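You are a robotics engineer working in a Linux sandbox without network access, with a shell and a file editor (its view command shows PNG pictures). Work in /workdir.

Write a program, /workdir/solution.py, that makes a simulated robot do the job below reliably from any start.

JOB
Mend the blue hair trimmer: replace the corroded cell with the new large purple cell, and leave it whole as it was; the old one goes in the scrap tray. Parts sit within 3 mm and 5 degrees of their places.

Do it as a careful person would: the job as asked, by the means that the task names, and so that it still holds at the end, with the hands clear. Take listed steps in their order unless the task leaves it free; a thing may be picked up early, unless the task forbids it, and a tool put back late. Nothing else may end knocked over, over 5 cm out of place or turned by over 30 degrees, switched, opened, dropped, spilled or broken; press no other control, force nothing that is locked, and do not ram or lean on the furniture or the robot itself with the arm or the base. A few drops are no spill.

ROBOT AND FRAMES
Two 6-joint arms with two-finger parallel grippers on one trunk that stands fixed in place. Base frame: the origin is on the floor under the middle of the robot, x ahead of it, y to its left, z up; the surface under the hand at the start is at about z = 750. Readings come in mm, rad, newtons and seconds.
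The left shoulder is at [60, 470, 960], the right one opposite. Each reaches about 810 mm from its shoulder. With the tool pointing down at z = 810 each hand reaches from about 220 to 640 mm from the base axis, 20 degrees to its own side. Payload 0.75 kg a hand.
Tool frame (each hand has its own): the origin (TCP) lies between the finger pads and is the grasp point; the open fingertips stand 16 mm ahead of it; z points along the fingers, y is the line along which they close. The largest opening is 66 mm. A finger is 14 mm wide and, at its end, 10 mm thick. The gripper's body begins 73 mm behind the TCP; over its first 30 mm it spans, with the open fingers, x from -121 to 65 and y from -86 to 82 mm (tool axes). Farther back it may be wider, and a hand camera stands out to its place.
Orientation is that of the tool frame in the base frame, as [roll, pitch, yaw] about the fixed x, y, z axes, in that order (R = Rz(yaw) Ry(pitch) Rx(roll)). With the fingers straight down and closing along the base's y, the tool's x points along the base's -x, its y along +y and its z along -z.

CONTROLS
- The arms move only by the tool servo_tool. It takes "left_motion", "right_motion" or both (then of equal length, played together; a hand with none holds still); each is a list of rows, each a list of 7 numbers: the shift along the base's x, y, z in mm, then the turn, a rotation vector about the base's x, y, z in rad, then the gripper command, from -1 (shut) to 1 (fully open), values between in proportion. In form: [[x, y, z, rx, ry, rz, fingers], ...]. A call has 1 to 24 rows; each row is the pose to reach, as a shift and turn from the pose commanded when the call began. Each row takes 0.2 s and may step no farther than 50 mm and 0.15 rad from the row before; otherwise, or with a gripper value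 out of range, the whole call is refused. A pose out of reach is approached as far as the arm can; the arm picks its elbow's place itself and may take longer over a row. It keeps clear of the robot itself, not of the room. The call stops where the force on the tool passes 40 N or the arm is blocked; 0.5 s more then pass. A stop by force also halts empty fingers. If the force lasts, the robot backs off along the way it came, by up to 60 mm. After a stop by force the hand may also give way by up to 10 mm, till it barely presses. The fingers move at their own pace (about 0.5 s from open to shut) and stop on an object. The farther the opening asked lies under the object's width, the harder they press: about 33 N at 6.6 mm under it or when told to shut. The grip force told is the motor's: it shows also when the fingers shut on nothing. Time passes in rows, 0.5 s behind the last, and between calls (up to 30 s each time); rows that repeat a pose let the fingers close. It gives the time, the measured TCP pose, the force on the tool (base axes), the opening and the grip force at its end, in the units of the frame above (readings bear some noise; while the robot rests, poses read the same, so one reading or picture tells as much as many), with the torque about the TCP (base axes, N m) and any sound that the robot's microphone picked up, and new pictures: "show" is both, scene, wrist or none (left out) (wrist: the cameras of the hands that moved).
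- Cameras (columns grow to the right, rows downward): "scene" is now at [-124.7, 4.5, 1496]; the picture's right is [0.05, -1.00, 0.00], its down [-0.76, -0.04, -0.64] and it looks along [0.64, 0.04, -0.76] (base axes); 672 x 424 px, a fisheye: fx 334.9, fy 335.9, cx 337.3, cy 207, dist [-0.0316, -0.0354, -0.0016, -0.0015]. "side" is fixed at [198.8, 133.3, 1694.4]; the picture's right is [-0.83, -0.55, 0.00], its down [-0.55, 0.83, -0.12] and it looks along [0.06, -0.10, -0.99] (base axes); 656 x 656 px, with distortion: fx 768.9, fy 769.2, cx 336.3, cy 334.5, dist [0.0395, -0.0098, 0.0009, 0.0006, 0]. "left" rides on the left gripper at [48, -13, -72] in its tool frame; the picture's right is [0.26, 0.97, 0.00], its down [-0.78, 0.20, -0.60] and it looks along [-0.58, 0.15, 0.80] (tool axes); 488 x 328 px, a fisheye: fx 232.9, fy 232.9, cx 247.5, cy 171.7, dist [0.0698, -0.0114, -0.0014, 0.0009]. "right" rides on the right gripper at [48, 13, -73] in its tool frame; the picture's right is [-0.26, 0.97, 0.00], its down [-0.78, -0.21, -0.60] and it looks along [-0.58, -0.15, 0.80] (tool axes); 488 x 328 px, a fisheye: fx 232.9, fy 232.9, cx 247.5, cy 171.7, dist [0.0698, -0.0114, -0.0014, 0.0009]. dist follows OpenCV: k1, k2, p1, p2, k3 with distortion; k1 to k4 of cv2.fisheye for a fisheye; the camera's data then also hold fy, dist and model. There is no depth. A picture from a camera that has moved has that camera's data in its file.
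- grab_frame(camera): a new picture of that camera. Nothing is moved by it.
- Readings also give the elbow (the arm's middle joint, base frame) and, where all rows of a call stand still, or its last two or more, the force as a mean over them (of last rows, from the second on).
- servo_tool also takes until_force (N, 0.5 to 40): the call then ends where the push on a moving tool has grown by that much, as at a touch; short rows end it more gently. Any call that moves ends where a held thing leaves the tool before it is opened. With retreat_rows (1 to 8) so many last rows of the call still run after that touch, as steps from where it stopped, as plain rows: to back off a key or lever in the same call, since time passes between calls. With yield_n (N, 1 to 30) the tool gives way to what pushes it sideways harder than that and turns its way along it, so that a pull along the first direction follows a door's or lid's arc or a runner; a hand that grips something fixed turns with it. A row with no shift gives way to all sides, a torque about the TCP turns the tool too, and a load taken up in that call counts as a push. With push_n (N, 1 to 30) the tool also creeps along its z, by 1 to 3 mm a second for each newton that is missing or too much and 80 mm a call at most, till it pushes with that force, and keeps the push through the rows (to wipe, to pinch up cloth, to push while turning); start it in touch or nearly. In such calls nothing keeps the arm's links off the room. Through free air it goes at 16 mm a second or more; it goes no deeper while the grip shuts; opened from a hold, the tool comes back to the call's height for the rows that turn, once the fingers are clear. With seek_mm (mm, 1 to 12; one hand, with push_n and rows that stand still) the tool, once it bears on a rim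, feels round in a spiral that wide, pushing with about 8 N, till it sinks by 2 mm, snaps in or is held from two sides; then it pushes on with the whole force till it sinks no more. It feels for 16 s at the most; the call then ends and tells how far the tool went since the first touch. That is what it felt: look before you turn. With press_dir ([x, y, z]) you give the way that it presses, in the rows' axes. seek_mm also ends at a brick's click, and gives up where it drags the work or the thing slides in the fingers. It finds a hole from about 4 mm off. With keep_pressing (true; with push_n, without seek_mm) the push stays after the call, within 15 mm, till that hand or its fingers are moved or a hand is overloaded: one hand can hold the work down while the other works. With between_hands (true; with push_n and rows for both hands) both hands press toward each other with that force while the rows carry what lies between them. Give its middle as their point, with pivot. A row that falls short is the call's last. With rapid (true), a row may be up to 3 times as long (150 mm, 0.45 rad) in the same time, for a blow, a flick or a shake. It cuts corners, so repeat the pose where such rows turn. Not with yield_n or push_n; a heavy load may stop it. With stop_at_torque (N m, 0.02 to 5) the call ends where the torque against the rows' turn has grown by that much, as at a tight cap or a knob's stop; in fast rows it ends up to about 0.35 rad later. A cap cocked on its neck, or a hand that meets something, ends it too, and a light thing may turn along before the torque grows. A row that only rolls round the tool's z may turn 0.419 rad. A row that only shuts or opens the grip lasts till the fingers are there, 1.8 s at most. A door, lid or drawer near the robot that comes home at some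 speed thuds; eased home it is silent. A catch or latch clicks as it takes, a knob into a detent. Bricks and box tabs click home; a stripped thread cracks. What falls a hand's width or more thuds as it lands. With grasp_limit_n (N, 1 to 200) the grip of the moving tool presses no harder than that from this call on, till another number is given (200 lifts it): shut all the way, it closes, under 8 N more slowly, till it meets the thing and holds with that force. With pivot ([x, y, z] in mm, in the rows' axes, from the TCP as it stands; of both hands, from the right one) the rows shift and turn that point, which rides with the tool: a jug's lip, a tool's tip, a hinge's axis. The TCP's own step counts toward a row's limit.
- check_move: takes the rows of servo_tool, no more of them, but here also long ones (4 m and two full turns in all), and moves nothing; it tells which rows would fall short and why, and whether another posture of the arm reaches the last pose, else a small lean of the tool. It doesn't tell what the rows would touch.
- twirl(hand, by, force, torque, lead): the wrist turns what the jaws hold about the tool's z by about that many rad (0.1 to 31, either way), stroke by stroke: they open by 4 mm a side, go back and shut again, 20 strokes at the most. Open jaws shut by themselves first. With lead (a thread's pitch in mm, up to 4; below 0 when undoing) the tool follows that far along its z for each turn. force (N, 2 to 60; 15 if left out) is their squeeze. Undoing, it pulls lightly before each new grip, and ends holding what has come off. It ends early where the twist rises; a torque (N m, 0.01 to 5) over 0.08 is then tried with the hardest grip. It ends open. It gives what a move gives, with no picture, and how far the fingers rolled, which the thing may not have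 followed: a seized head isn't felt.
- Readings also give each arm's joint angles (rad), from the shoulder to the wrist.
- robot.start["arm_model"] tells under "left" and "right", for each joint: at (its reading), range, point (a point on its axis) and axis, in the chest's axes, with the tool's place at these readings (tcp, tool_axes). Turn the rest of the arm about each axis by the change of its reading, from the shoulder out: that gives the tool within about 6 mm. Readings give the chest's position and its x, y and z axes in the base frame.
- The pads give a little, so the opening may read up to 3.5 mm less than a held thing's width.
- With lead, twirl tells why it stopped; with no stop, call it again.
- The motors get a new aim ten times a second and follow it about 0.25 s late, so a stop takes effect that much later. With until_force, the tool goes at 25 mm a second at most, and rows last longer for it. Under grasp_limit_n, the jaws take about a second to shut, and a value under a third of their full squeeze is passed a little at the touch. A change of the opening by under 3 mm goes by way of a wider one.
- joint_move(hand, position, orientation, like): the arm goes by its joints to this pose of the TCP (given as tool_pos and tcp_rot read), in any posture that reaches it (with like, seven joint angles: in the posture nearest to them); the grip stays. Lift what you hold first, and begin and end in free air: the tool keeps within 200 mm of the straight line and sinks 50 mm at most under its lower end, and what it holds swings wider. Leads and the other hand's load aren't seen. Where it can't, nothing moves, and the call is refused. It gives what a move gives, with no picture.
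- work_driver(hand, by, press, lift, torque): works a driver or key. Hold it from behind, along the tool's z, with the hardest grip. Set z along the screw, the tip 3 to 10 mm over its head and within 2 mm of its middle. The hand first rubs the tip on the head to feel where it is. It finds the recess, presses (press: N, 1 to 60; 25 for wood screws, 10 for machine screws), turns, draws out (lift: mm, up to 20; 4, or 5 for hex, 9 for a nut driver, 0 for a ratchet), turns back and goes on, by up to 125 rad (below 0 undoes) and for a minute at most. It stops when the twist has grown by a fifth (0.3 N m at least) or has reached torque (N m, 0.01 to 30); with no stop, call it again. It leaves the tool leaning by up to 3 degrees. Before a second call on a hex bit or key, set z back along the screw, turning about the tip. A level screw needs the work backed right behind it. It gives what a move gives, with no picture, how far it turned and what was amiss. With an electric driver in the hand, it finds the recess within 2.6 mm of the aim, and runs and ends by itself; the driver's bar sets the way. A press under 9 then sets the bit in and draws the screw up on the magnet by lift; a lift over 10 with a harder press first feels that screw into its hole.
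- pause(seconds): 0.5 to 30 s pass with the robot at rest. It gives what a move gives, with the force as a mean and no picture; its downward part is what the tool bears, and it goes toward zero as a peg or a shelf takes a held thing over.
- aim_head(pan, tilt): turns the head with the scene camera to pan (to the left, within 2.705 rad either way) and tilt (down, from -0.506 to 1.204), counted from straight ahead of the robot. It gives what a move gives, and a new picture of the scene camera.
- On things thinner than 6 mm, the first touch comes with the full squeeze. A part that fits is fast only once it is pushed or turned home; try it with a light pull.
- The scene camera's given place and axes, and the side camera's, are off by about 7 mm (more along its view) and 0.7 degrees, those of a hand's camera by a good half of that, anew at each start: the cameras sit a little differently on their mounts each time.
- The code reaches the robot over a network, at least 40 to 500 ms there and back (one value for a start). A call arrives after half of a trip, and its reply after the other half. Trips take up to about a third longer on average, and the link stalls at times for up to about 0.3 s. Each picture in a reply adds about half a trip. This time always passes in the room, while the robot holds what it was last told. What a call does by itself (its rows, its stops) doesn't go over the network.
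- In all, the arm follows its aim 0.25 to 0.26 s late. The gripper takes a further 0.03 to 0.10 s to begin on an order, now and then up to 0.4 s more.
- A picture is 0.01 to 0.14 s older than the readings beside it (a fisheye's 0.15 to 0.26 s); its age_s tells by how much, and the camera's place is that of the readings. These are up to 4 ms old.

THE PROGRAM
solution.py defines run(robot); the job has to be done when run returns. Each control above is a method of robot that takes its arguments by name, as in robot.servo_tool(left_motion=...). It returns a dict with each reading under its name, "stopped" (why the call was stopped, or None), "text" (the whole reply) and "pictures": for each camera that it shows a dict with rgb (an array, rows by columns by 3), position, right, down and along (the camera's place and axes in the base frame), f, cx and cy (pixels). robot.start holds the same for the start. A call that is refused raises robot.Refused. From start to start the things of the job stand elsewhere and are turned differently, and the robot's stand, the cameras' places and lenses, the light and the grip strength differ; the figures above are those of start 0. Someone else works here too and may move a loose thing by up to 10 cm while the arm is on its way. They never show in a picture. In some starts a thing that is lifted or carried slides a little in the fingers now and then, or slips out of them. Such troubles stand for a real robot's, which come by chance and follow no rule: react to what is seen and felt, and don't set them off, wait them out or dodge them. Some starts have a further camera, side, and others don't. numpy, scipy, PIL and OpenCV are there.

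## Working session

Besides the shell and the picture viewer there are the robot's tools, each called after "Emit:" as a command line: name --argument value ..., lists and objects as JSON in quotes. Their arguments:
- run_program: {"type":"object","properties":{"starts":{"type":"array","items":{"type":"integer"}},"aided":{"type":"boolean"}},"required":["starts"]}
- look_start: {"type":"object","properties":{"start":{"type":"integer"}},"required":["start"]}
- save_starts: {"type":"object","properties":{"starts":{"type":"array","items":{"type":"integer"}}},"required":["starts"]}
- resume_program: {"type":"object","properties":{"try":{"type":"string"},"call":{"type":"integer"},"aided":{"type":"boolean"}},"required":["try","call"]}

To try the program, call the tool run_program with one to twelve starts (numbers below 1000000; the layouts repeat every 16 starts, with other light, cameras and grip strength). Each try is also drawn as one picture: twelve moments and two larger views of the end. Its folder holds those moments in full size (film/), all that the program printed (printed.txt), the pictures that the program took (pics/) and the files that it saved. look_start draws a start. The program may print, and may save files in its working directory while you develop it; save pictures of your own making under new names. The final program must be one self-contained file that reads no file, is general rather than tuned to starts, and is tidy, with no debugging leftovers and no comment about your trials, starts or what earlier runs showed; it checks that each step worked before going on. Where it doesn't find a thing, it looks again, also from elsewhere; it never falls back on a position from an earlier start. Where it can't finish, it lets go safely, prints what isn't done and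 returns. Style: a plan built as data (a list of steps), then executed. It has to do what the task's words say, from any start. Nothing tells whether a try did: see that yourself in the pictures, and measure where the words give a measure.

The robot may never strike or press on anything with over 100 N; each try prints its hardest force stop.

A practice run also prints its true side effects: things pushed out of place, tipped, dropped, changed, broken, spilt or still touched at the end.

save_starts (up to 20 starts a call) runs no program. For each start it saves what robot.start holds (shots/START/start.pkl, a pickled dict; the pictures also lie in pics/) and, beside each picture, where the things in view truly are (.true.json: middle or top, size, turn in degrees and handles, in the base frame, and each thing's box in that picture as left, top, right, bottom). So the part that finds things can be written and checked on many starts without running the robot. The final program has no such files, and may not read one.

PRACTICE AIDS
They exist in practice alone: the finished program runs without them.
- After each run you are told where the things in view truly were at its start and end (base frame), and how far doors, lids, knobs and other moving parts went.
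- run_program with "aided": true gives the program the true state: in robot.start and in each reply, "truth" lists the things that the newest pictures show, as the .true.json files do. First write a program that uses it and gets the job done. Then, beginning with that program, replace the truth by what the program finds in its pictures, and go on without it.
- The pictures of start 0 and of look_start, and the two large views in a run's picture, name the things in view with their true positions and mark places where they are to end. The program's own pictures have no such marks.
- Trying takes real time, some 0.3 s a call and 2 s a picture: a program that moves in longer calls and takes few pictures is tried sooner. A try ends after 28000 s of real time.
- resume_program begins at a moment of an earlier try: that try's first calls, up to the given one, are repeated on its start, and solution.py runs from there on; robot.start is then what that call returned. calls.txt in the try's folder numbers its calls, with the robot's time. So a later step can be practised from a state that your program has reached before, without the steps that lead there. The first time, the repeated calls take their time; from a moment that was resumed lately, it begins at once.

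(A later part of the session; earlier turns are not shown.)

Emit:
run_program --starts '[1,2,15]' --aided true

```text
start 1: the program ran to its end; ended at 1163 s after 637 calls; force stops 8, the hardest at 41 N; side effects: none; picture: runs/032_start1/film.png
truly, at the start (base frame, mm): large trimmer shell middle [475.0, 71.0, 764.0], turned -90.0 degrees; large purple cell middle [374.0, 96.0, 759.0], turned 171.0 degrees; blue trimmer cover middle [475.0, 54.0, 769.0], turned -90.0 degrees; scrap tray top [380.0, -185.0, 754.0], turned -90.0 degrees; new parts tray middle [375.0, 220.0, 756.0], turned -90.0 degrees; scrap tray middle [380.0, -185.0, 762.0], turned -90.0 degrees; cell charger plug middle [625.0, 327.0, 806.0], turned 0.0 degrees; cell charger cord middle [634.0, 235.0, 757.0]; battery cell middle [605.0, -80.0, 759.0], turned 180.0 degrees; charger button middle [658.0, 120.0, 775.0], slid to -0.0 (shut 0.0, open 1.0); flux brush middle [568.0, -253.0, 754.0], turned -92.0 degrees; battery cell middle [605.0, -38.0, 759.0], turned 180.0 degrees; spare cell tray middle [605.0, -40.0, 754.0], turned 90.0 degrees; battery cell middle [605.0, 4.0, 759.0], turned 180.0 degrees; brass wool pot middle [634.0, -168.0, 766.0], turned 90.0 degrees; cell charger middle [670.0, 90.0, 768.0], turned -90.0 degrees
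truly, at the end (base frame, mm): large trimmer shell middle [444.0, 35.0, 764.0], turned -102.0 degrees; large trimmer motor middle [451.0, 67.0, 763.0], turned -102.0 degrees; switch board middle [444.0, 32.0, 764.0], turned -102.0 degrees; large purple cell middle [374.0, 96.0, 759.0], turned 171.0 degrees; blue trimmer cover middle [490.0, -21.0, 760.0], turned -107.0 degrees; corroded cell middle [433.0, -16.0, 763.0], turned -102.0 degrees; scrap tray top [380.0, -185.0, 754.0], turned -90.0 degrees; battery cell middle [605.0, -80.0, 759.0], turned 180.0 degrees; battery cell middle [605.0, -38.0, 759.0], turned 180.0 degrees; spare cell tray middle [605.0, -40.0, 754.0], turned 90.0 degrees; scrap tray middle [380.0, -185.0, 762.0], turned -90.0 degrees; battery cell middle [605.0, 4.0, 759.0], turned 180.0 degrees; brass wool pot middle [634.0, -168.0, 766.0], turned 90.0 degrees; flux brush middle [568.0, -253.0, 754.0], turned -92.0 degrees; flux tin lid middle [634.0, -248.0, 768.0], turned 90.0 degrees; cell tester middle [725.0, -35.0, 764.0], turned -90.0 degrees
truly, parts that move: charger button slides from 0 (shut) to 1 (open) mm: -0 at the start, -0 to -0 on the way, -0 at the end; contact cleaner nozzle slides from 0 (shut) to 3 (open) mm: -0 at the start, -0 to -0 on the way, -0 at the end; cell charger spring contact slides from -1 (shut) to 2 (open) mm: -0.6 at the start, -0.6 to -0.6 on the way, -0.6 at the end; cell tester spring contact slides from -1 (shut) to 2 (open) mm: -0.6 at the start, -0.6 to -0.6 on the way, -0.6 at the end
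Trouble: the fingers don't get round the cover
Done 0 calls 62 [331, -21, 760] y-90.0 t0 seated False
Trouble: the fingers don't get round the cover
Done 1 calls 65 [332, -31, 760] y-96.0 t0 seated False
Done 2 calls 42 [341, -16, 760] y-81.0 t0 seated False
Trouble: stopped in row 24 (left hand): the force on the tool passed its limit at 40 N (the readings are from after the stop); the commanded pose is n
Trouble: stopped in row 24 (left hand): the force on the tool passed its limit at 40 N (the readings are from after the stop); the commanded pose is n
Trouble: stopped in row 24 (left hand): the force on the tool passed its limit at 40 N (the readings are from after the stop); the commanded pose is n
Trouble: stopped in row 24 (left hand): the force on the tool passed its limit at 41 N (the readings are from after the stop); the commanded pose is n
Trouble: stopped in row 24 (left hand): the force on the tool passed its limit at 40 N (the readings are from after the stop); the commanded pose is n
Trouble: stopped in row 24 (left hand): the force on the tool passed its limit at 40 N (the readings are from after the stop); the commanded pose is n
Trouble: stopped in row 24 (left hand): the force on the tool passed its limit at 41 N (the readings are from after the stop); the commanded pose is n
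Trouble: stopped in row 24 (left hand): the force on the tool passed its limit at 40 N (the readings are from after the stop); the commanded pose is n
Done 3 calls 83 [513, 247, 760] y-104.0 t0 seated False
Trouble: the fingers don't get round the cover
Trouble: the fingers don't get round the cover
Trouble: the fingers don't get round the cover
Trouble: the fingers don't get round the cover
Trouble: the fingers don't get round the cover
Trouble: the fingers don't get round the cover
Trouble: the fingers don't get round the cover
Trouble: the fingers don't get round the cover
Trouble: the fingers don't get round the cover
Not done 4 calls 154 [490, -21, 760] y-107.0 t0 seated False
END calls 637 t 1162.9 real 1248 cpu 116

start 2: the program ran to its end; ended at 913 s after 463 calls; force stops 0; side effects: tr cover on the floor; picture: runs/032_start2/film.png
truly, at the start (base frame, mm): large trimmer shell middle [459.0, 29.0, 764.0], turned -10.0 degrees; large purple cell middle [370.0, 303.0, 759.0], turned -55.0 degrees; blue trimmer cover middle [476.0, 26.0, 769.0], turned -10.0 degrees; scrap tray top [430.0, -185.0, 754.0], turned -90.0 degrees; new parts tray middle [425.0, 220.0, 756.0], turned -90.0 degrees; scrap tray middle [430.0, -185.0, 762.0], turned -90.0 degrees; cell charger plug middle [675.0, 327.0, 806.0], turned 0.0 degrees; battery cell middle [655.0, -80.0, 759.0], turned 180.0 degrees; battery cell middle [655.0, -38.0, 759.0], turned 180.0 degrees; spare cell tray middle [655.0, -40.0, 754.0], turned 90.0 degrees; battery cell middle [655.0, 4.0, 759.0], turned 180.0 degrees; cell charger cord middle [684.0, 235.0, 757.0]; flux brush middle [618.0, -253.0, 754.0], turned -92.0 degrees; charger button middle [708.0, 120.0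, 775.0], slid to -0.0 (shut 0.0, open 1.0); brass wool pot middle [684.0, -168.0, 766.0], turned 90.0 degrees
truly, at the end (base frame, mm): large trimmer shell middle [378.0, 44.0, 764.0], turned -93.0 degrees; large trimmer motor middle [380.0, 76.0, 763.0], turned -93.0 degrees; switch board middle [378.0, 41.0, 764.0], turned -93.0 degrees; large purple cell middle [370.0, 303.0, 759.0], turned -55.0 degrees; blue trimmer cover middle [487.0, -177.0, 10.0], turned 172.0 degrees; corroded cell middle [375.0, -9.0, 763.0], turned -93.0 degrees; scrap tray top [430.0, -185.0, 754.0], turned -90.0 degrees; scrap tray middle [430.0, -185.0, 762.0], turned -90.0 degrees; flux brush middle [618.0, -253.0, 754.0], turned -92.0 degrees; battery cell middle [655.0, -80.0, 759.0], turned 180.0 degrees; new parts tray middle [425.0, 220.0, 756.0], turned -90.0 degrees; brass wool pot middle [684.0, -168.0, 766.0], turned 90.0 degrees; battery cell middle [655.0, -38.0, 759.0], turned 180.0 degrees; spare cell tray middle [655.0, -40.0, 754.0], turned 90.0 degrees; flux tin lid middle [684.0, -248.0, 768.0], turned 90.0 degrees; flux tin middle [684.0, -248.0, 761.0], turned 90.0 degrees
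truly, parts that move: charger button slides from 0 (shut) to 1 (open) mm: -0 at the start, -0 to -0 on the way, -0 at the end; contact cleaner nozzle slides from 0 (shut) to 3 (open) mm: -0 at the start, -0 to -0 on the way, -0 at the end; cell charger spring contact slides from -1 (shut) to 2 (open) mm: -0.6 at the start, -0.6 to -0.6 on the way, -0.6 at the end
Trouble: drill the cover lies elsewhere
Done 0 calls 4 [521, -36, 760] y-84.0 t0 seated False
Done 1 calls 48 [524, 157, 760] y-123.0 t0 seated False
Trouble: the cover is nowhere to be seen
Trouble: the cover is nowhere to be seen
Trouble: the cover is nowhere to be seen
Trouble: the cover is nowhere to be seen
Trouble: the cover is nowhere to be seen
Trouble: the cover is nowhere to be seen
Trouble: the cover is nowhere to be seen
Trouble: the cover is nowhere to be seen
Trouble: the cover is nowhere to be seen
Not done 2 calls 265 [487, -177, 10] y172.0 t180 seated False
END calls 463 t 912.4 real 1069 cpu 107

start 15: the program ran to its end; ended at 757 s after 448 calls; force stops 0; side effects: none; picture: runs/032_start15/film.png
truly, at the start (base frame, mm): large trimmer shell middle [400.0, 100.0, 764.0], turned -38.0 degrees; large purple cell middle [281.0, 388.0, 759.0], turned 149.0 degrees; blue trimmer cover middle [414.0, 89.0, 769.0], turned -38.0 degrees; scrap tray top [308.0, -48.0, 754.0], turned -179.0 degrees; scrap tray middle [308.0, -48.0, 762.0], turned -179.0 degrees; new parts tray middle [325.0, 270.0, 756.0], turned -90.0 degrees; battery cell middle [555.0, -30.0, 759.0], turned 180.0 degrees; battery cell middle [555.0, 12.0, 759.0], turned 180.0 degrees; spare cell tray middle [555.0, 10.0, 754.0], turned 90.0 degrees; cell charger plug middle [575.0, 377.0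, 806.0], turned 0.0 degrees; battery cell middle [555.0, 54.0, 759.0], turned 180.0 degrees; brass wool pot middle [584.0, -118.0, 766.0], turned 90.0 degrees; cell charger cord middle [584.0, 285.0, 757.0]; flux brush middle [518.0, -203.0, 754.0], turned -92.0 degrees; charger button middle [608.0, 170.0, 775.0], slid to -0.0 (shut 0.0, open 1.0); flux tin lid middle [584.0, -198.0, 768.0], turned 90.0 degrees
truly, at the end (base frame, mm): large trimmer shell middle [434.0, -15.0, 764.0], turned -78.0 degrees; large trimmer motor middle [427.0, 16.0, 763.0], turned -78.0 degrees; switch board middle [434.0, -18.0, 764.0], turned -78.0 degrees; large purple cell middle [281.0, 388.0, 759.0], turned 149.0 degrees; blue trimmer cover middle [456.0, -5.0, 776.0], turned -45.0 degrees; corroded cell middle [445.0, -66.0, 763.0], turned -77.0 degrees; scrap tray top [308.0, -48.0, 754.0], turned -179.0 degrees; battery cell middle [555.0, 12.0, 759.0], turned 180.0 degrees; spare cell tray middle [555.0, 10.0, 754.0], turned 90.0 degrees; battery cell middle [555.0, -30.0, 759.0], turned 180.0 degrees; battery cell middle [555.0, 54.0, 759.0], turned 180.0 degrees; scrap tray middle [308.0, -48.0, 762.0], turned -179.0 degrees; brass wool pot middle [584.0, -118.0, 766.0], turned 90.0 degrees; cell charger middle [620.0, 140.0, 768.0], turned -90.0 degrees; charger button middle [608.0, 170.0, 775.0], slid to -0.0 (shut 0.0, open 1.0); cell tester middle [675.0, 15.0, 764.0], turned -90.0 degrees
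truly, parts that move: charger button slides from 0 (shut) to 1 (open) mm: -0 at the start, -0 to -0 on the way, -0 at the end; contact cleaner nozzle slides from 0 (shut) to 3 (open) mm: -0 at the start, -0 to -0 on the way, -0 at the end; cell charger spring contact slides from -1 (shut) to 2 (open) mm: -0.6 at the start, -0.6 to -0.6 on the way, -0.6 at the end; cell tester spring contact slides from -1 (shut) to 2 (open) mm: -0.6 at the start, -0.6 to -0.6 on the way, -0.6 at the end; soldering iron button slides from 0 (shut) to 1 (open) mm: -0 at the start, -0 to -0 on the way, -0 at the end; combination pliers handle turns from 0 (shut) to 28 (open) degrees: 0 at the start, 0 to 0 on the way, 0 at the end
Trouble: drill the cover can't be carried there
Done 0 calls 17 [446, -238, 760] y-98.0 t0 seated False
Done 1 calls 40 [316, 125, 760] y-72.0 t0 seated False
Done 2 calls 45 [313, 127, 760] y-105.0 t0 seated False
Done 3 calls 42 [427, -235, 760] y-99.0 t0 seated False
Trouble: the left arm fell short
Trouble: the left arm fell short
Trouble: the left arm fell short
Trouble: the left arm fell short
Trouble: the left arm fell short
Trouble: the left arm fell short
Trouble: the left arm fell short
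Trouble: the left arm fell short
Trouble: the left arm fell short
Not done 4 calls 103 [456, -5, 776] y-45.0 t16 seated False
END calls 448 t 757.4 real 827 cpu 72
```

```bash
cd /workdir && grep -E "DROP|STUDY|plan|Trouble|Done|Not done|at grasp|gripped" runs/032_start1/out.txt | cut -c1-210 | head -90
```

```text
[6] plan l wide cost 7.8 at [5.  0.  4.5] axis [ 2.5 -0.  -9.7] roll 0 open 66.0 goal [449.2  29.7] -102
[21] at grasp l t=32.7 e=[ 1.5  1.5 -2.8] [ 0.3 -0.3 -0.1] F=[-1.3 -0.8 -2.4] w=66.2 m=0.28
[22] gripped l t=34.2 e=[ 1.1  1.1 -1.7] [ 0.3 -0.1  0. ] F=[-1.5 -1.5  0.1] w=45.1 m=0.28
[49] at grasp l t=70.4 e=[0.  0.5 0.1] [ 0.1 -0.  -0.1] F=[-1.  -3.3 -2. ] w=65.7 m=0.36
[50] gripped l t=71.9 e=[0.1 0.8 0.3] [ 0.1 -0.1 -0.1] F=[-1.3 -3.9 -0.3] w=41.3 m=0.36
[65] at grasp r t=94.7 e=[ 1.4  0.  -2.3] [-0.1  0.1  0.1] F=[-7.7  5.8 -3.5] w=65.9 m=0.17
[66] gripped r t=96.2 e=[ 1.5 -0.1 -2.1] [0.  0.1 0.2] F=[-8.4  5.4  0.9] w=44.9 m=0.17
[79] plan r wide cost 4.3 at [-23.7  -0.   17.9] axis [-4.8 -0.1 -8.8] roll 0.0 open 66.0 goal [331.3   9.8] -71
[91] plan l wide cost 3.5 at [12.  0. 16.] axis [ 2.5 -0.  -9.7] roll 0 open 66.0 goal [496.5  72.5] -93
[109] at grasp l t=163.5 e=[ 0.4  0.2 -1. ] [ 0.  -0.3 -0.1] F=[-6.3 -0.7 -3.3] w=66.0 m=0.11
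[110] gripped l t=165.0 e=[ 0.3 -0.1 -0.7] [-0.  -0.2  0.3] F=[-5.8 -1.5  0.1] w=44.4 m=0.10
DROP 0 [115] off [-50.6  37.1] -> [522, 80, 760] y-111.0 t0 shell [447, 33, 764] y-102.0 t0
[128] STUDY True [517.8  84.6 753.7] rpy [  -1.5    1.3 -110.2] true [522, 80, 760] y-111.0 t0
[128] plan l wide cost 9.8 at [-12.   0.  16.] axis [ 2.5 -0.  -9.7] roll 0 open 66.0 goal [523.4 261.2] -110
[143] at grasp l t=228.0 e=[ 1.8  1.4 -4. ] [ 0.3 -0.3  0.2] F=[-0.2 -4.   2.7] w=66.1 m=0.12
Trouble: the fingers don't get round the cover
[148] plan l wide cost 11.0 at [-12.   0.  16.] axis [ 2.5 -0.  -9.7] roll 0 open 66.0 goal [324.3   0.1] -91
[163] at grasp l t=259.2 e=[-0.6  1.9 -1.3] [ 0.4 -0.2 -0.1] F=[-0.4  1.  -2.5] w=66.1 m=0.12
[164] gripped l t=260.8 e=[-1.2  1.3  0.5] [ 0.3 -0.2 -0.1] F=[-1.2 -3.7  0.2] w=44.9 m=0.12
Done 0 calls 62 [331, -21, 760] y-90.0 t0 seated False
[177] plan l wide cost 0.1 at [12.  0. 16.] axis [ 2.5 -0.  -9.7] roll 0 open 66.0 goal [495.7  72.4] -85
[192] at grasp l t=296.9 e=[-0.2  0.1  0.5] [ 0.  -0.1 -0. ] F=[-1.9 -0.5 -1.6] w=65.9 m=0.39
[193] gripped l t=298.5 e=[-1.   0.3  2.1] [-0.2 -0.2  0.1] F=[-3.6 -2.1 -0.2] w=44.4 m=0.40
DROP 1 [198] off [-50.3  36.3] -> [511, 70, 760] y-96.0 t0 shell [447, 33, 764] y-102.0 t0
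[211] STUDY True [506.5  79.6 757. ] rpy [ -1.2   1.  -95.7] true [511, 70, 760] y-96.0 t0
[211] plan l wide cost 13.8 at [-44.   0.  16.] axis [ 2.5 -0.  -9.7] roll 0 open 55 goal [327.8  -3.1] -86
[225] at grasp l t=361.5 e=[ 0.7  1.1 -3. ] [ 0.  -0.2  0.1] F=[-2.3 -5.8 -2.9] w=54.7 m=0.28
Trouble: the fingers don't get round the cover
[232] plan l wide cost 15.3 at [-44.   0.  16.] axis [  0.   0. -10.] roll 0 open 55 goal [328.1  -5. ] -96
[248] at grasp l t=397.9 e=[-1.  -0.8 -0.8] [ 0. -0. -0.] F=[ 4.3  7.  -3.5] w=54.8 m=0.18
[249] gripped l t=399.4 e=[-0.5 -0.   1.2] [ 0.1 -0.  -0.1] F=[3.8 6.6 0.5] w=44.4 m=0.18
Done 1 calls 65 [332, -31, 760] y-96.0 t0 seated False
[263] plan r wide cost 2.5 at [12.  0. 16.] axis [-4.3  0.  -9. ] roll 0 open 66.0 goal [485.3  11.8] -93
[278] at grasp r t=445.0 e=[-0.1 -0.2 -0. ] [0.2 0.1 0. ] F=[-3.2  2.4 -3.6] w=65.8 m=0.18
[279] gripped r t=446.5 e=[ 0.9 -1.1  0.1] [-0.  -0.2  0.2] F=[-2.4  1.6 -0.4] w=44.3 m=0.19
DROP 2 [284] off [11.1 37.6] -> [475, -20, 764] y-112.0 t15 shell [447, 33, 764] y-103.0 t0
[295] STUDY True [465.3 -15.4 761.4] rpy [ -14.    -0.  -110.5] true [475, -20, 764] y-112.0 t15
[295] plan r wide cost 14.4 at [66.  0. 16.] axis [-2.5  0.  -9.7] roll 0 open 66.0 goal [326.9   2.1] -81
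[310] at grasp r t=500.9 e=[-0.4  1.9  1.4] [-0.2 -0.2 -0.5] F=[ 8.4 -1.2  7.1] w=65.6 m=0.28
[311] gripped r t=502.5 e=[-3.2 -2.1  0.9] [-0.3  0.3  0.1] F=[ 4.5 -0.4  4.3] w=41.3 m=0.28
Done 2 calls 42 [341, -16, 760] y-81.0 t0 seated False
[326] plan l wide cost 1.8 at [12.  0. 16.] axis [ 4.3 -0.  -9. ] roll 0 open 66.0 goal [491.2  49.2] -99
[343] at grasp l t=550.7 e=[ 0.3  0.4 -0.4] [-0.1 -0.1 -0.4] F=[3.6 1.6 2.2] w=66.1 m=0.18
[344] gripped l t=552.2 e=[-0.9  0.5  0. ] [-0.1  0.3 -0.3] F=[3.5 1.8 1.2] w=44.5 m=0.17
DROP 3 [349] off [-26.6  36.3] -> [539, 32, 760] y-95.0 t180 shell [444, 35, 764] y-102.0 t0
[362] STUDY True [530.6  40.4 753.5] rpy [179.    5.7 -93.8] true [539, 32, 760] y-95.0 t180
[362] plan l over cost 27.2 at [-42.    0.   22.5] axis [6.4 0.  7.6] roll 0 open 55 goal [531.9 255.4] -104
[378] at grasp l t=622.1 e=[-0.4  0.3  0.1] [-0.  -0.1 -0. ] F=[ 0.1 -0.3 -3.4] w=55.0 m=0.16
[379] gripped l t=624.1 e=[-1.1  0.7 -0. ] [ 0.4  0.3 -0.3] F=[2.1 3.  0. ] w=44.2 m=0.16
Trouble: stopped in row 24 (left hand): the force on the tool passed its limit at 40 N (the readings are from after the stop); the commanded pose is now the measured one
[385] plan l over cost 2.3 at [-43.6  -0.7  22.4] axis [6.4 0.  7.7] roll 0 open 55 goal [514.3 262.6] -106
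Trouble: stopped in row 24 (left hand): the force on the tool passed its limit at 40 N (the readings are from after the stop); the commanded pose is now the measured one
[389] plan l over cost 2.4 at [-43.6  -0.7  22.4] axis [6.4 0.  7.7] roll 0 open 55 goal [514.  264.2] -103
Trouble: stopped in row 24 (left hand): the force on the tool passed its limit at 40 N (the readings are from after the stop); the commanded pose is now the measured one
[393] plan l over cost 2.4 at [-43.6  -0.7  22.4] axis [6.4 0.  7.7] roll 0 open 55 goal [514.6 263.9] -103
Trouble: stopped in row 24 (left hand): the force on the tool passed its limit at 41 N (the readings are from after the stop); the commanded pose is now the measured one
[397] plan l over cost 2.4 at [-43.6  -0.7  22.4] axis [6.4 0.  7.7] roll 0 open 55 goal [515.2 264.1] -103
Trouble: stopped in row 24 (left hand): the force on the tool passed its limit at 40 N (the readings are from after the stop); the commanded pose is now the measured one
[401] plan l over cost 2.5 at [-43.6  -0.7  22.4] axis [6.4 0.  7.7] roll 0 open 55 goal [516.7 265.2] -102
Trouble: stopped in row 24 (left hand): the force on the tool passed its limit at 40 N (the readings are from after the stop); the commanded pose is now the measured one
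[405] plan l over cost 2.5 at [-43.6  -0.7  22.4] axis [6.4 0.  7.7] roll 0 open 55 goal [518.1 265.4] -101
Trouble: stopped in row 24 (left hand): the force on the tool passed its limit at 41 N (the readings are from after the stop); the commanded pose is now the measured one
[409] plan l over cost 2.5 at [-43.6  -0.7  22.4] axis [6.4 0.  7.7] roll 0 open 55 goal [520.4 265.5] -100
Trouble: stopped in row 24 (left hand): the force on the tool passed its limit at 40 N (the readings are from after the stop); the commanded pose is now the measured one
[413] plan l over cost 2.5 at [-43.6  -0.7  22.4] axis [6.4 0.  7.7] roll 0 open 55 goal [503.9 266.5] -99
[432] STUDY True [505.3 257.1 762.2] rpy [  -3.5   -0.2 -103. ] true [513, 247, 760] y-104.0 t0
Done 3 calls 83 [513, 247, 760] y-104.0 t0 seated False
[432] plan l wide cost 6.2 at [12.  0. 16.] axis [ 2.5 -0.  -9.7] roll 0 open 66.0 goal [345.5   4.7] -94
[444] at grasp l t=816.7 e=[-0.  -0.5 -0.2] [-0.1 -0.3 -0.1] F=[ 0.1 -1.3  2. ] w=66.0 m=0.44
[445] gripped l t=818.3 e=[-0.  -0.1 -0.8] [-0.  -0.3 -0.3] F=[ 0.8 -0.4  2.7] w=44.4 m=0.43
[459] plan r wide cost 0.2 at [12.  0. 16.] axis [-2.5  0.  -9.7] roll 0 open 66.0 goal [485.5 -15.3] -114
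[477] at grasp r t=867.6 e=[ 0.8  1.3 -0.9] [-0.1  0.  -0.8] F=[-4.8  3.6 -2.4] w=65.9 m=0.44
[478] gripped r t=869.2 e=[ 1.3  1.  -1.4] [-0.1  0.1 -1.3] F=[-2.6  3.   0.1] w=44.3 m=0.45
DROP 4 [483] off [37.7 43. ] -> [490, -21, 760] y-107.0 t0 shell [444, 35, 764] y-102.0 t0
[495] STUDY True [484.1 -16.6 760.3] rpy [   0.2   -0.2 -106.8] true [490, -21, 760] y-107.0 t0
[495] plan r wide cost 27.7 at [66.  0. 16.] axis [-2.5  0.  -9.7] roll -0.2 open 66.0 goal [ 509.1 -140.5] -97
[507] at grasp r t=920.4 e=[0.3 3.6 9.3] [-0.   0.8 -1. ] F=[-1.1  1.7  4.5] w=65.2 m=0.26
Trouble: the fingers don't get round the cover
[512] plan r wide cost 26.5 at [66.  0. 16.] axis [-2.5  0.  -9.7] roll -0.2 open 66.0 goal [ 505.9 -119.5] -97
[524] at grasp r t=950.6 e=[1.8 3.8 9.4] [-0.1  0.5 -1. ] F=[-0.5  0.4  4.2] w=65.4 m=0.26
Trouble: the fingers don't get round the cover
[529] plan r wide cost 26.4 at [66.  0. 16.] axis [-2.5  0.  -9.7] roll -0.2 open 66.0 goal [ 506.  -119.7] -97
[541] at grasp r t=982.0 e=[ 0.3  4.5 10.2] [-0.3  0.3 -1.7] F=[ 1.  -1.6  5.8] w=65.2 m=0.26
Trouble: the fingers don't get round the cover
[546] plan r wide cost 26.7 at [66.  0. 16.] axis [-2.5  0.  -9.7] roll -0.2 open 66.0 goal [ 505.9 -159.7] -97
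[558] at grasp r t=1013.9 e=[ 1.   3.3 10.1] [-0.2  0.2 -1.1] F=[-2.2  1.   4.6] w=65.4 m=0.26
Trouble: the fingers don't get round the cover
[563] plan r wide cost 26.7 at [66.  0. 16.] axis [-2.5  0.  -9.7] roll -0.2 open 66.0 goal [ 505.9 -159.8] -97
[574] at grasp r t=1043.6 e=[ 1.2  3.9 10. ] [ 0.   0.5 -1.2] F=[0.1 1.4 3.9] w=65.4 m=0.27
Trouble: the fingers don't get round the cover
```

```bash
cd /workdir && grep -E "DROP|STUDY|plan|Trouble|Done|Not done|at grasp|gripped" runs/032_start15/out.txt | cut -c1-210 | head -60; grep -E "DROP|STUDY|plan|Trouble|Done|Not done|at grasp|gripped|!!" runs/032_start2/out.txt | cut -c1-210 | head -40
```

```text
[6] plan l wide cost 9.9 at [-20.    0.    4.5] axis [ 2.5 -0.  -9.7] roll 0 open 55 goal [441.4 -22.4] -76
[22] at grasp l t=38.5 e=[-0.1 -0.5 -0.3] [-0.   0.1  0.2] F=[ 0.3 -0.   1.2] w=55.0 m=0.12
[23] gripped l t=39.9 e=[ 0.  -0.6 -0.5] [0.2 0.1 0. ] F=[-0.8  0.4  6. ] w=45.6 m=0.11
[55] at grasp l t=91.0 e=[-0.5 -1.3  1. ] [ 0.  -0.   0.2] F=[-2.8 -2.4 -3.4] w=65.4 m=0.24
[56] gripped l t=92.4 e=[-0.5 -1.4  1.1] [-0.2  0.1  0.4] F=[-4.  -3.5 -0.4] w=41.4 m=0.23
[72] at grasp r t=113.2 e=[ 1.4  1.  -0.4] [ 0. -0.  0.] F=[-4.3  6.6 -2.9] w=65.7 m=0.26
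[73] gripped r t=114.6 e=[ 1.2  0.5 -0.1] [ 0.1 -0.1  0. ] F=[-3.3  5.4  0.7] w=44.8 m=0.27
[86] plan r wide cost 4.1 at [-23.8   0.1  19.9] axis [-4.8  0.  -8.8] roll 0.0 open 66.0 goal [ 439.9 -223.6] -88
[98] plan r wide cost 1.6 at [12.  0. 16.] axis [-2.5  0.  -9.7] roll 0 open 66.0 goal [480.6 -58.5] -66
[114] at grasp r t=168.2 e=[ 1.2 -0.7  0.6] [-0.2  0.1  0. ] F=[ 0.6 -2.5  0.9] w=65.8 m=0.46
[115] gripped r t=169.6 e=[ 1.9 -0.7  0.3] [-0.2 -0.2 -0.3] F=[ 1.5 -2.9  4.1] w=44.3 m=0.46
Trouble: drill the cover can't be carried there
DROP 0 [117] off [42.6 34.2] -> [444, -232, 806] y-88.0 t0 shell [436, -19, 764] y-78.0 t0
[119] plan r wide cost 1.1 at [13.7 -0.2 15.6] axis [-2.4 -0.1 -9.7] roll 0 open 66.0 goal [ 443.4 -230.7] -98
Done 0 calls 17 [446, -238, 760] y-98.0 t0 seated False
[134] plan r wide cost 0.8 at [12.  0. 16.] axis [-4.3  0.  -9. ] roll 0 open 66.0 goal [481.5 -23. ] -94
[149] at grasp r t=214.5 e=[0.7 0.9 0. ] [ 0.2 -0.  -0.5] F=[-0.5 -0.6  0.9] w=66.2 m=0.31
[150] gripped r t=215.9 e=[ 1.   0.5 -0.4] [ 0.2 -0.  -0.5] F=[ 0.7 -0.5  3.7] w=44.3 m=0.31
DROP 1 [155] off [ 8.  42.5] -> [476, -35, 765] y-82.0 t16 shell [436, -19, 764] y-78.0 t0
[168] STUDY True [470.5 -42.9 763.6] rpy [-14.5  -0.9 -81.8] true [476, -35, 765] y-82.0 t16
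[168] plan r wide cost 20.1 at [66.  0. 16.] axis [-4.3  0.  -9. ] roll 0 open 66.0 goal [303.4 132.9] -72
[181] at grasp r t=271.9 e=[2.1 2.5 4.1] [-0.4  0.3 -0.8] F=[-0.2  0.3  4.1] w=66.0 m=0.15
[182] gripped r t=273.4 e=[1.1 3.8 6.1] [-0.   0.7 -0.8] F=[ 0.7 -2.7  1.3] w=39.9 m=0.15
Done 1 calls 40 [316, 125, 760] y-72.0 t0 seated False
[195] plan r wide cost 3.9 at [36.  0. 16.] axis [-4.3  0.  -9. ] roll 0 open 66.0 goal [416.  -43.4] -59
[210] at grasp r t=305.7 e=[ 0.2 -0.4 -0.1] [-0.1 -0.   0.2] F=[-6.1  6.9 -2.8] w=66.0 m=0.15
[211] gripped r t=307.1 e=[ 0.9 -1.2  0.3] [-0.1 -0.2 -0.2] F=[-6.9  7.5  1. ] w=44.2 m=0.16
DROP 2 [216] off [ 14.4 -25.9] -> [470, -26, 770] y-65.0 t28 shell [435, -16, 764] y-79.0 t0
[229] STUDY True [463.3 -35.6 766.8] rpy [-26.9   3.  -64.2] true [470, -26, 770] y-65.0 t28
[229] plan l wide cost 9.2 at [12.  0. 16.] axis [ 4.3 -0.  -9. ] roll 0.2 open 66.0 goal [307.7 136.7] -104
[247] at grasp l t=375.7 e=[ 0.5  2.3 -0.1] [-0.2 -0.4 -0.1] F=[6.1 1.1 1.7] w=65.9 m=0.13
[248] gripped l t=377.1 e=[ 0.7  3.8 -0.5] [-0.  -0.7  0.3] F=[ 0.  -0.9  2.6] w=45.2 m=0.13
Done 2 calls 45 [313, 127, 760] y-105.0 t0 seated False
[261] plan l wide cost 2.0 at [12.  0. 16.] axis [ 4.3 -0.  -9. ] roll 0 open 66.0 goal [453.6 -42.1] -71
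[277] at grasp l t=411.2 e=[ 0.1 -0.7 -0.4] [-0.1  0.   0.4] F=[-1.   0.6  0.9] w=65.6 m=0.34
[278] gripped l t=412.6 e=[-0.4 -0.2 -0.3] [0.  0.2 0.2] F=[ 0.  -0.4  1. ] w=44.3 m=0.34
DROP 3 [283] off [21.  11.2] -> [478, -74, 766] y-78.0 t22 shell [434, -15, 764] y-78.0 t0
[296] STUDY True [472.9 -81.1 765.8] rpy [-21.6   0.9 -78.6] true [478, -74, 766] y-78.0 t22
[296] plan r wide cost 10.7 at [66.  0. 16.] axis [-2.5  0.  -9.7] roll 0.2 open 66.0 goal [ 422.5 -225.5] -99
[311] at grasp r t=470.4 e=[-1.  -0.3 -0.3] [-0.   0.1  0.1] F=[-2.2  4.7 -1.6] w=66.2 m=0.20
[312] gripped r t=471.8 e=[-1.  -0.8  0.3] [-0.   0.2 -0.2] F=[ 0.6 -1.2 -0.2] w=42.2 m=0.20
Done 3 calls 42 [427, -235, 760] y-99.0 t0 seated False
[325] plan r wide cost 5.4 at [36.  0. 16.] axis [-4.3  0.  -9. ] roll 0 open 66.0 goal [419.1  30.9] -62
[339] at grasp r t=503.4 e=[ 0.1 -1.  -0.9] [-0.2  0.1  0.2] F=[-0.5 -0.2  1.2] w=65.7 m=0.28
[340] gripped r t=504.8 e=[-0.3 -1.6 -1.1] [-0.4  0.2 -0.1] F=[ 0.4 -0.9  2.1] w=44.2 m=0.28
DROP 4 [345] off [-57.6  -7.4] -> [456, -5, 776] y-45.0 t16 shell [434, -15, 764] y-78.0 t0
Trouble: the left arm fell short
Trouble: the left arm fell short
Trouble: the left arm fell short
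Trouble: the left arm fell short
Trouble: the left arm fell short
Trouble: the left arm fell short
Trouble: the left arm fell short
Trouble: the left arm fell short
Trouble: the left arm fell short
Not done 4 calls 103 [456, -5, 776] y-45.0 t16 seated False
[6] plan l wide cost 5.8 at [-20.    0.    4.5] axis [ 2.5 -0.  -9.7] roll 0 open 66.0 goal [382.8  50.1] -91
[22] at grasp l t=48.1 e=[-0.7  1.9  1.9] [ 0.4  0.3 -0.2] F=[-4.4  4.7 -2.4] w=66.2 m=0.30
[23] gripped l t=49.7 e=[-0.9  1.5  2.2] [ 0.4  0.4 -0.1] F=[-4.1  2.7 -0.4] w=45.7 m=0.31
[55] at grasp l t=104.3 e=[-0.2 -2.   1. ] [-0.3  0.1  0.1] F=[2.2 1.8 1.6] w=65.6 m=0.23
[56] gripped l t=105.8 e=[-1.2 -1.8  0.9] [-0.4  0.3 -0.1] F=[2.5 2.  2.6] w=42.2 m=0.23
[69] at grasp r t=126.5 e=[-2.2 -1.2  1.8] [-0.   0.5  0.3] F=[ 1.1 -1.9  1.4] w=66.1 m=0.27
[70] gripped r t=128.1 e=[-1.8 -0.2  1.1] [-0.1  0.3  0.1] F=[ 3.1 -2.5  3.7] w=45.0 m=0.27
[73] !! t=132.1 ['heard: pop']
[83] plan r wide cost 5.2 at [-27.5  -0.1  20.9] axis [-4.7 -0.  -8.8] roll 0.0 open 66.0 goal [464.1   9.3] -91
[95] plan l wide cost 1.6 at [12.  0. 16.] axis [ 2.5 -0.  -9.7] roll 0 open 66.0 goal [367.6  94.2] -71
Trouble: drill the cover lies elsewhere
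DROP 0 [102] off [-44.7 -16.2] -> [521, -36, 760] y-84.0 t0 shell [378, 44, 764] y-93.0 t0
Done 0 calls 4 [521, -36, 760] y-84.0 t0 seated False
[106] plan r wide cost 5.8 at [66.  0. 16.] axis [-4.3  0.  -9. ] roll 0 open 66.0 goal [367.2  66.7] -69
[121] at grasp r t=216.5 e=[ 0.3  0.6 -0.8] [ 0.1 -0.2 -0.3] F=[-3.6  6.4 -2.4] w=66.1 m=0.16
[122] gripped r t=218.2 e=[ 0.9 -0.1 -0.7] [-0.1 -0.3 -0.3] F=[-4.   8.3 -1.1] w=41.1 m=0.16
DROP 1 [127] off [-17.3 -16. ] -> [422, 59, 772] y-53.0 t12 shell [378, 44, 764] y-93.0 t0
[142] STUDY True [430.4  58.9 769.3] rpy [ -4.2  10.1 -53.7] true [422, 59, 772] y-53.0 t12
[142] plan l wide cost 8.1 at [-12.   0.  16.] axis [  0.   0. -10.] roll 0 open 66.0 goal [537.4 174.3] -124
[160] at grasp l t=304.1 e=[-0.1  0.4 -1. ] [0.  0.2 0.1] F=[-7.8  0.6  0. ] w=66.0 m=0.22
[161] gripped l t=305.7 e=[ 0.2  0.4 -0.9] [0.  0.2 0. ] F=[-3.6 -0.7  0.6] w=45.0 m=0.21
Done 1 calls 48 [524, 157, 760] y-123.0 t0 seated False
[175] plan l wide cost 0.3 at [12.  0. 16.] axis [ 2.5 -0.  -9.7] roll 0 open 66.0 goal [342.1   8.4] -91
[192] at grasp l t=353.4 e=[ 0.7 -2.3  1.3] [-0.5 -0.1  0.2] F=[ 1.7 -6.5 -2.7] w=65.7 m=0.21
[193] gripped l t=355.0 e=[-0.  -1.7  2.1] [-0.4  0.1  0.1] F=[-0.1 -0.7  0.2] w=44.9 m=0.21
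[197] !! t=363.6 ['heard: thud, thud, thud']
DROP 2 [198] off [ 41.6 -40. ] -> [487, -177, 10] y172.0 t180 shell [378, 44, 764] y-93.0 t0
Trouble: the cover is nowhere to be seen
Trouble: the cover is nowhere to be seen
Trouble: the cover is nowhere to be seen
Trouble: the cover is nowhere to be seen
Trouble: the cover is nowhere to be seen
Trouble: the cover is nowhere to be seen
Trouble: the cover is nowhere to be seen
Trouble: the cover is nowhere to be seen
Trouble: the cover is nowhere to be seen
Not done 2 calls 265 [487, -177, 10] y172.0 t180 seated False
```

```bash
cd /workdir && sed -n '/^DROP 4/,+14p' runs/032_start15/out.txt | cut -c1-330; echo; awk '/^\[128\] plan/,/^\[148\]/' runs/032_start1/out.txt | cut -c1-250; awk '/^\[378\] at/,/^\[389\]/' runs/032_start1/out.txt | cut -c1-250; cat > /tmp/c.py <<'EOF'
import sys,pickle,numpy as np
np.set_printoptions(precision=2,suppress=True,linewidth=200)
run,a,b=sys.argv[1],int(sys.argv[2]),int(sys.argv[3])
start,log=pickle.load(open(f'/workdir/runs/{run}/log.pkl','rb'))
for i in range(a,b+1):
    n,k,r=log[i-1]
    s='left' if 'left_motion' in k or k.get('hand')=='left' or k.get('camera')=='left' else 'right'
    if n=='grab_frame': print(i,n,k); continue
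    rows=k.get(s+'_motion',[[0]*7])
    print(i,n,s,len(rows),np.array(rows[-1]),'pos',r[s+'_tool_pos'],'F',r[s+'_force'],'w',r[s+'_width'],'q',r[s+'_joint angles'],(r['stopped'] or '')[:20])
EOF
python /tmp/c.py 032_start1 136 144;python /tmp/c.py 032_start1 380 389; python /tmp/c.py 032_start15 345 356
```

```text
DROP 4 [345] off [-57.6  -7.4] -> [456, -5, 776] y-45.0 t16 shell [434, -15, 764] y-78.0 t0
[360] !! t=549.5 ['left hand out of reach, approached as far as the arm can: row 9 (row 9: joint 6 at its end (1 is at the shoulder); short by 11.0 mm and 0.07 rad)']
Trouble: the left arm fell short
[371] !! t=575.5 ['left hand out of reach, approached as far as the arm can: row 9 (row 9: joint 6 at its end (1 is at the shoulder); short by 12.0 mm and 0.087 rad)']
Trouble: the left arm fell short
[382] !! t=601.3 ['left hand out of reach, approached as far as the arm can: row 8 (row 8: joint 6 at its end (1 is at the shoulder); short by 4.0 mm and 0.017 rad)']
Trouble: the left arm fell short
[393] !! t=627.4 ['left hand out of reach, approached as far as the arm can: row 9 (row 9: joint 6 at its end (1 is at the shoulder); short by 11.0 mm and 0.087 rad)']
Trouble: the left arm fell short
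[404] !! t=653.3 ['left hand out of reach, approached as far as the arm can: row 9 (row 9: joint 6 at its end (1 is at the shoulder); short by 12.0 mm and 0.087 rad)']
Trouble: the left arm fell short
[415] !! t=679.1 ['left hand out of reach, approached as far as the arm can: row 9 (row 9: joint 6 at its end (1 is at the shoulder); short by 11.0 mm and 0.087 rad)']
Trouble: the left arm fell short
[426] !! t=705.2 ['left hand out of reach, approached as far as the arm can: row 8 (row 8: joint 6 at its end (1 is at the shoulder); short by 4.0 mm and 0.017 rad)']
Trouble: the left arm fell short

[128] plan l wide cost 9.8 at [-12.   0.  16.] axis [ 2.5 -0.  -9.7] roll 0 open 66.0 goal [523.4 261.2] -110
[130] see l cover 1.00/106 at [525.5  99.2 736.6] -110.5 d=[ 1.1  2.7 -3.7] [-0.9  0.7 -0.3] err=[0.9 4.  0.5] [0.4 2.9 2.6]
[132] see l cover 1.00/148 at [523.8  98.8 741.3] -110.3 d=[1.5 0.1 1. ] [-0.9 -0.3  0. ] err=[-0.7  6.1  3.7] [-0.   2.9  2.7]
[139] see l cover 0.97/172 at [524.   99.4 740.4] -110.5 d=[0.8 0.  0.1] [-0.9 -0.3 -0. ] err=[-0.6  7.3  3. ] [-0.2  2.5  2.5]
[143] at grasp l t=228.0 e=[ 1.8  1.4 -4. ] [ 0.3 -0.3  0.2] F=[-0.2 -4.   2.7] w=66.1 m=0.12
Trouble: the fingers don't get round the cover
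[148] plan l wide cost 11.0 at [-12.   0.  16.] axis [ 2.5 -0.  -9.7] roll 0 open 66.0 goal [324.3   0.1] -91
[378] at grasp l t=622.1 e=[-0.4  0.3  0.1] [-0.  -0.1 -0. ] F=[ 0.1 -0.3 -3.4] w=55.0 m=0.16
[379] gripped l t=624.1 e=[-1.1  0.7 -0. ] [ 0.4  0.3 -0.3] F=[2.1 3.  0. ] w=44.2 m=0.16
[381] held l cover 0.94/61 d=[ 1.4  0.6 -0.3] [ 0.1  0.6 -0.2] w=44.2
[384] !! t=641.3 ['stops so far: 1, the hardest at 40 N', 'stopped in row 24 (left hand): the force on the tool passed its limit at 40 N (the readings are from after the stop); the commanded pose is now the measured one']
Trouble: stopped in row 24 (left hand): the force on the tool passed its limit at 40 N (the readings are from after the stop); the commanded pose is now the measured one
[385] plan l over cost 2.3 at [-43.6  -0.7  22.4] axis [6.4 0.  7.7] roll 0 open 55 goal [514.3 262.6] -106
[388] !! t=656.2 ['stops so far: 2, the hardest at 40 N', 'stopped in row 24 (left hand): the force on the tool passed its limit at 40 N (the readings are from after the stop); the commanded pose is now the measured one']
Trouble: stopped in row 24 (left hand): the force on the tool passed its limit at 40 N (the readings are from after the stop); the commanded pose is now the measured one
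[389] plan l over cost 2.4 at [-43.6  -0.7  22.4] axis [6.4 0.  7.7] roll 0 open 55 goal [514.  264.2] -103
136 servo_tool left 2 [ 2.34 -1.38  0.72 -0.01 -0.01  0.    1.  ] pos [533.1, 110.3, 791.9] F [3.5, -1.9, -1.5] w 66.1 q [0.578, 1.019, 0.0, 0.822, 0.23, 1.222, 1.665] 
137 servo_tool left 2 [-4.17  3.82 -6.27  0.01  0.02  0.01  1.  ] pos [530.5, 110.9, 788.9] F [8.3, -5.4, -1.9] w 66.1 q [0.578, 1.019, 0.0, 0.833, 0.236, 1.22, 1.665] 
138 servo_tool left 5 [  0.84   0.42 -34.47   0.01   0.01   0.     1.  ] pos [530.3, 111.2, 766.6] F [-7.1, 4.9, 1.1] w 66.1 q [0.578, 1.061, 0.0, 0.827, 0.237, 1.192, 1.658] 
139 grab_frame {'camera': 'left'}
140 servo_tool left 2 [-0.38  0.24  1.85 -0.    0.01 -0.    1.  ] pos [530.5, 111.1, 766.7] F [-4.6, 2.1, 0.9] w 66.1 q [0.578, 1.061, 0.0, 0.826, 0.237, 1.19, 1.658] 
141 servo_tool left 2 [ 1.12 -0.54  1.71 -0.01 -0.    0.    1.  ] pos [530.8, 109.7, 767.6] F [-7.1, 4.6, 1.1] w 66.1 q [0.578, 1.061, 0.0, 0.824, 0.243, 1.19, 1.655] 
142 servo_tool left 2 [ 1.71  2.5   0.26  0.01 -0.    0.    1.  ] pos [533.2, 111.2, 770.5] F [-7.4, 4.6, 0.9] w 66.1 q [0.574, 1.063, 0.0, 0.812, 0.237, 1.203, 1.66] 
143 servo_tool left 2 [-5.27 -0.13 -6.87  0.    0.01 -0.    1.  ] pos [531.0, 112.7, 764.4] F [3.7, -1.6, 2.7] w 66.1 q [0.574, 1.063, 0.0, 0.829, 0.237, 1.189, 1.66] 
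144 servo_tool left 4 [ 2.32 -0.06  5.53 -0.   -0.01  0.    1.  ] pos [531.1, 112.9, 764.5] F [6.9, -3.5, 3.9] w 66.1 q [0.574, 1.061, 0.0, 0.834, 0.237, 1.183, 1.662] 
380 servo_tool left 6 [-4.85  4.1  39.33  0.02  0.01 -0.   -1.  ] pos [536.7, 95.4, 803.1] F [5.3, -3.2, -3.5] w 44.2 q [0.487, 0.942, 0.0, 1.051, 0.695, 1.0, -1.573] 
381 grab_frame {'camera': 'left'}
382 servo_tool left 24 [-11.52  62.84  49.53  -0.15   0.     1.88  -1.  ] pos [527.1, 158.7, 871.7] F [-4.3, 2.8, 0.2] w 44.2 q [0.778, 0.593, 0.0, 1.511, -0.86, 0.78, 1.504] 
383 servo_tool left 15 [-5.86 38.29 39.43 -0.05 -0.05  1.09 -1.  ] pos [522.1, 193.2, 911.0] F [-7.6, 6.4, -1.2] w 44.2 q [0.771, 0.939, 0.0, 0.731, -0.679, 1.756, 2.025] 
384 servo_tool left 24 [  7.91  20.06 -36.36  -1.88   0.58  -0.17  -1.  ] pos [541.4, 223.1, 934.3] F [0.0, -0.4, 3.4] w 44.2 q [0.117, 0.808, 0.0, 1.204, 1.237, 1.541, 1.091] stopped in row 24 (l
385 servo_tool left 4 [ 1.8  -0.14 11.5  -0.   -0.03  0.   -1.  ] pos [541.4, 222.8, 934.3] F [6.9, -0.7, -2.8] w 44.2 q [0.119, 0.808, 0.0, 1.204, 1.237, 1.538, 1.079] 
386 servo_tool left 24 [-30.79 -20.   -22.08   1.61  -0.53   0.04  -1.  ] pos [509.6, 204.0, 925.4] F [-5.7, 4.7, -0.1] w 44.2 q [0.7, 0.679, 0.0, 1.065, -0.45, 1.492, 1.957] 
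387 servo_tool left 5 [-5.75 -3.15 -3.2   0.27 -0.09  0.04 -1.  ] pos [505.6, 201.2, 922.1] F [-5.2, 5.6, -0.4] w 44.2 q [0.785, 0.808, 0.0, 0.942, -0.679, 1.674, 2.033] 
388 servo_tool left 24 [  7.95  20.34 -37.58  -1.87   0.65  -0.17  -1.  ] pos [519.7, 224.6, 931.8] F [-2.0, -0.2, 1.1] w 44.2 q [0.124, 0.766, 0.0, 1.29, 1.215, 1.557, 0.984] stopped in row 24 (l
389 servo_tool left 4 [ 1.93 -0.16 11.   -0.   -0.03  0.   -1.  ] pos [519.7, 224.5, 932.1] F [2.2, -0.9, -2.0] w 44.2 q [0.124, 0.766, 0.0, 1.29, 1.213, 1.557, 0.979] 
345 servo_tool right 4 [ 0.  0.  0.  0.  0.  0. -1.] pos [445.9, 3.6, 821.1] F [-6.4, -6.2, 0.0] w 0.2 q [0.75, 1.023, 0.0, 0.764, 0.457, 1.248, 1.759] 
346 servo_tool right 4 [-0.2   0.12  4.51  0.01 -0.    0.   -1.  ] pos [446.3, 3.3, 820.5] F [4.4, 3.4, -1.0] w 0.2 q [0.75, 1.023, 0.0, 0.766, 0.456, 1.246, 1.761] 
347 servo_tool right 3 [ 0.    0.    0.    0.    0.    0.   -0.93] pos [446.2, 3.2, 820.5] F [-1.1, -0.2, -0.1] w 2.0 q [0.75, 1.023, 0.0, 0.766, 0.456, 1.246, 1.761] 
348 servo_tool right 3 [  6.3  -14.    32.98  -0.    -0.01   0.    -0.93] pos [451.8, -9.8, 843.1] F [7.1, 6.3, -2.3] w 2.0 q [0.728, 0.977, 0.0, 0.778, 0.449, 1.295, 1.761] 
349 servo_tool right 3 [0. 0. 0. 0. 0. 0. 1.] pos [450.8, -10.7, 843.4] F [3.8, 3.3, -1.5] w 66.2 q [0.728, 0.972, 0.0, 0.787, 0.447, 1.295, 1.761] 
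350 servo_tool right 20 [-178.24 -384.88  100.34   -0.23   -0.48    1.44    1.  ] pos [276.7, -391.2, 965.1] F [1.9, 1.0, 0.7] w 66.2 q [0.351, -0.379, 0.0, 2.276, -0.002, 1.236, 0.01] 
351 joint_move right 1 [0 0 0 0 0 0 0] pos [275.9, -391.6, 960.4] F [-0.4, 0.3, 2.0] w 66.2 q [0.349, -0.361, 0.0, 2.278, -0.002, 1.236, 0.009] 
352 servo_tool left 24 [ 159.48 -381.06  -74.85   -0.5     0.58    2.36    1.  ] pos [438.0, 31.3, 878.3] F [-3.0, 2.6, 1.7] w 66.0 q [0.799, 0.546, 0.0, 1.518, 0.351, 0.525, 2.674] 
353 servo_tool left 2 [-0.21 -2.06 -1.39 -0.01  0.01  0.01  1.  ] pos [440.3, 28.9, 877.6] F [-4.7, 3.2, 0.8] w 66.0 q [0.799, 0.553, 0.0, 1.511, 0.358, 0.517, 2.691] 
354 grab_frame {'camera': 'left'}
355 servo_tool left 24 [  7.16 -10.83   8.63   0.86  -1.45  -2.37   1.  ] pos [447.3, 16.4, 885.9] F [-0.4, 0.5, 1.2] w 66.0 q [0.84, 0.583, 0.0, 1.417, 0.14, 0.571, 0.019] 
356 servo_tool left 24 [  8.8  -13.95  -6.89   1.02  -1.3   -2.38   1.  ] pos [455.8, 4.5, 877.1] F [-2.3, 4.1, 1.9] w 66.0 q [0.876, 0.639, 0.0, 1.347, -0.059, 0.574, -2.681] 
```

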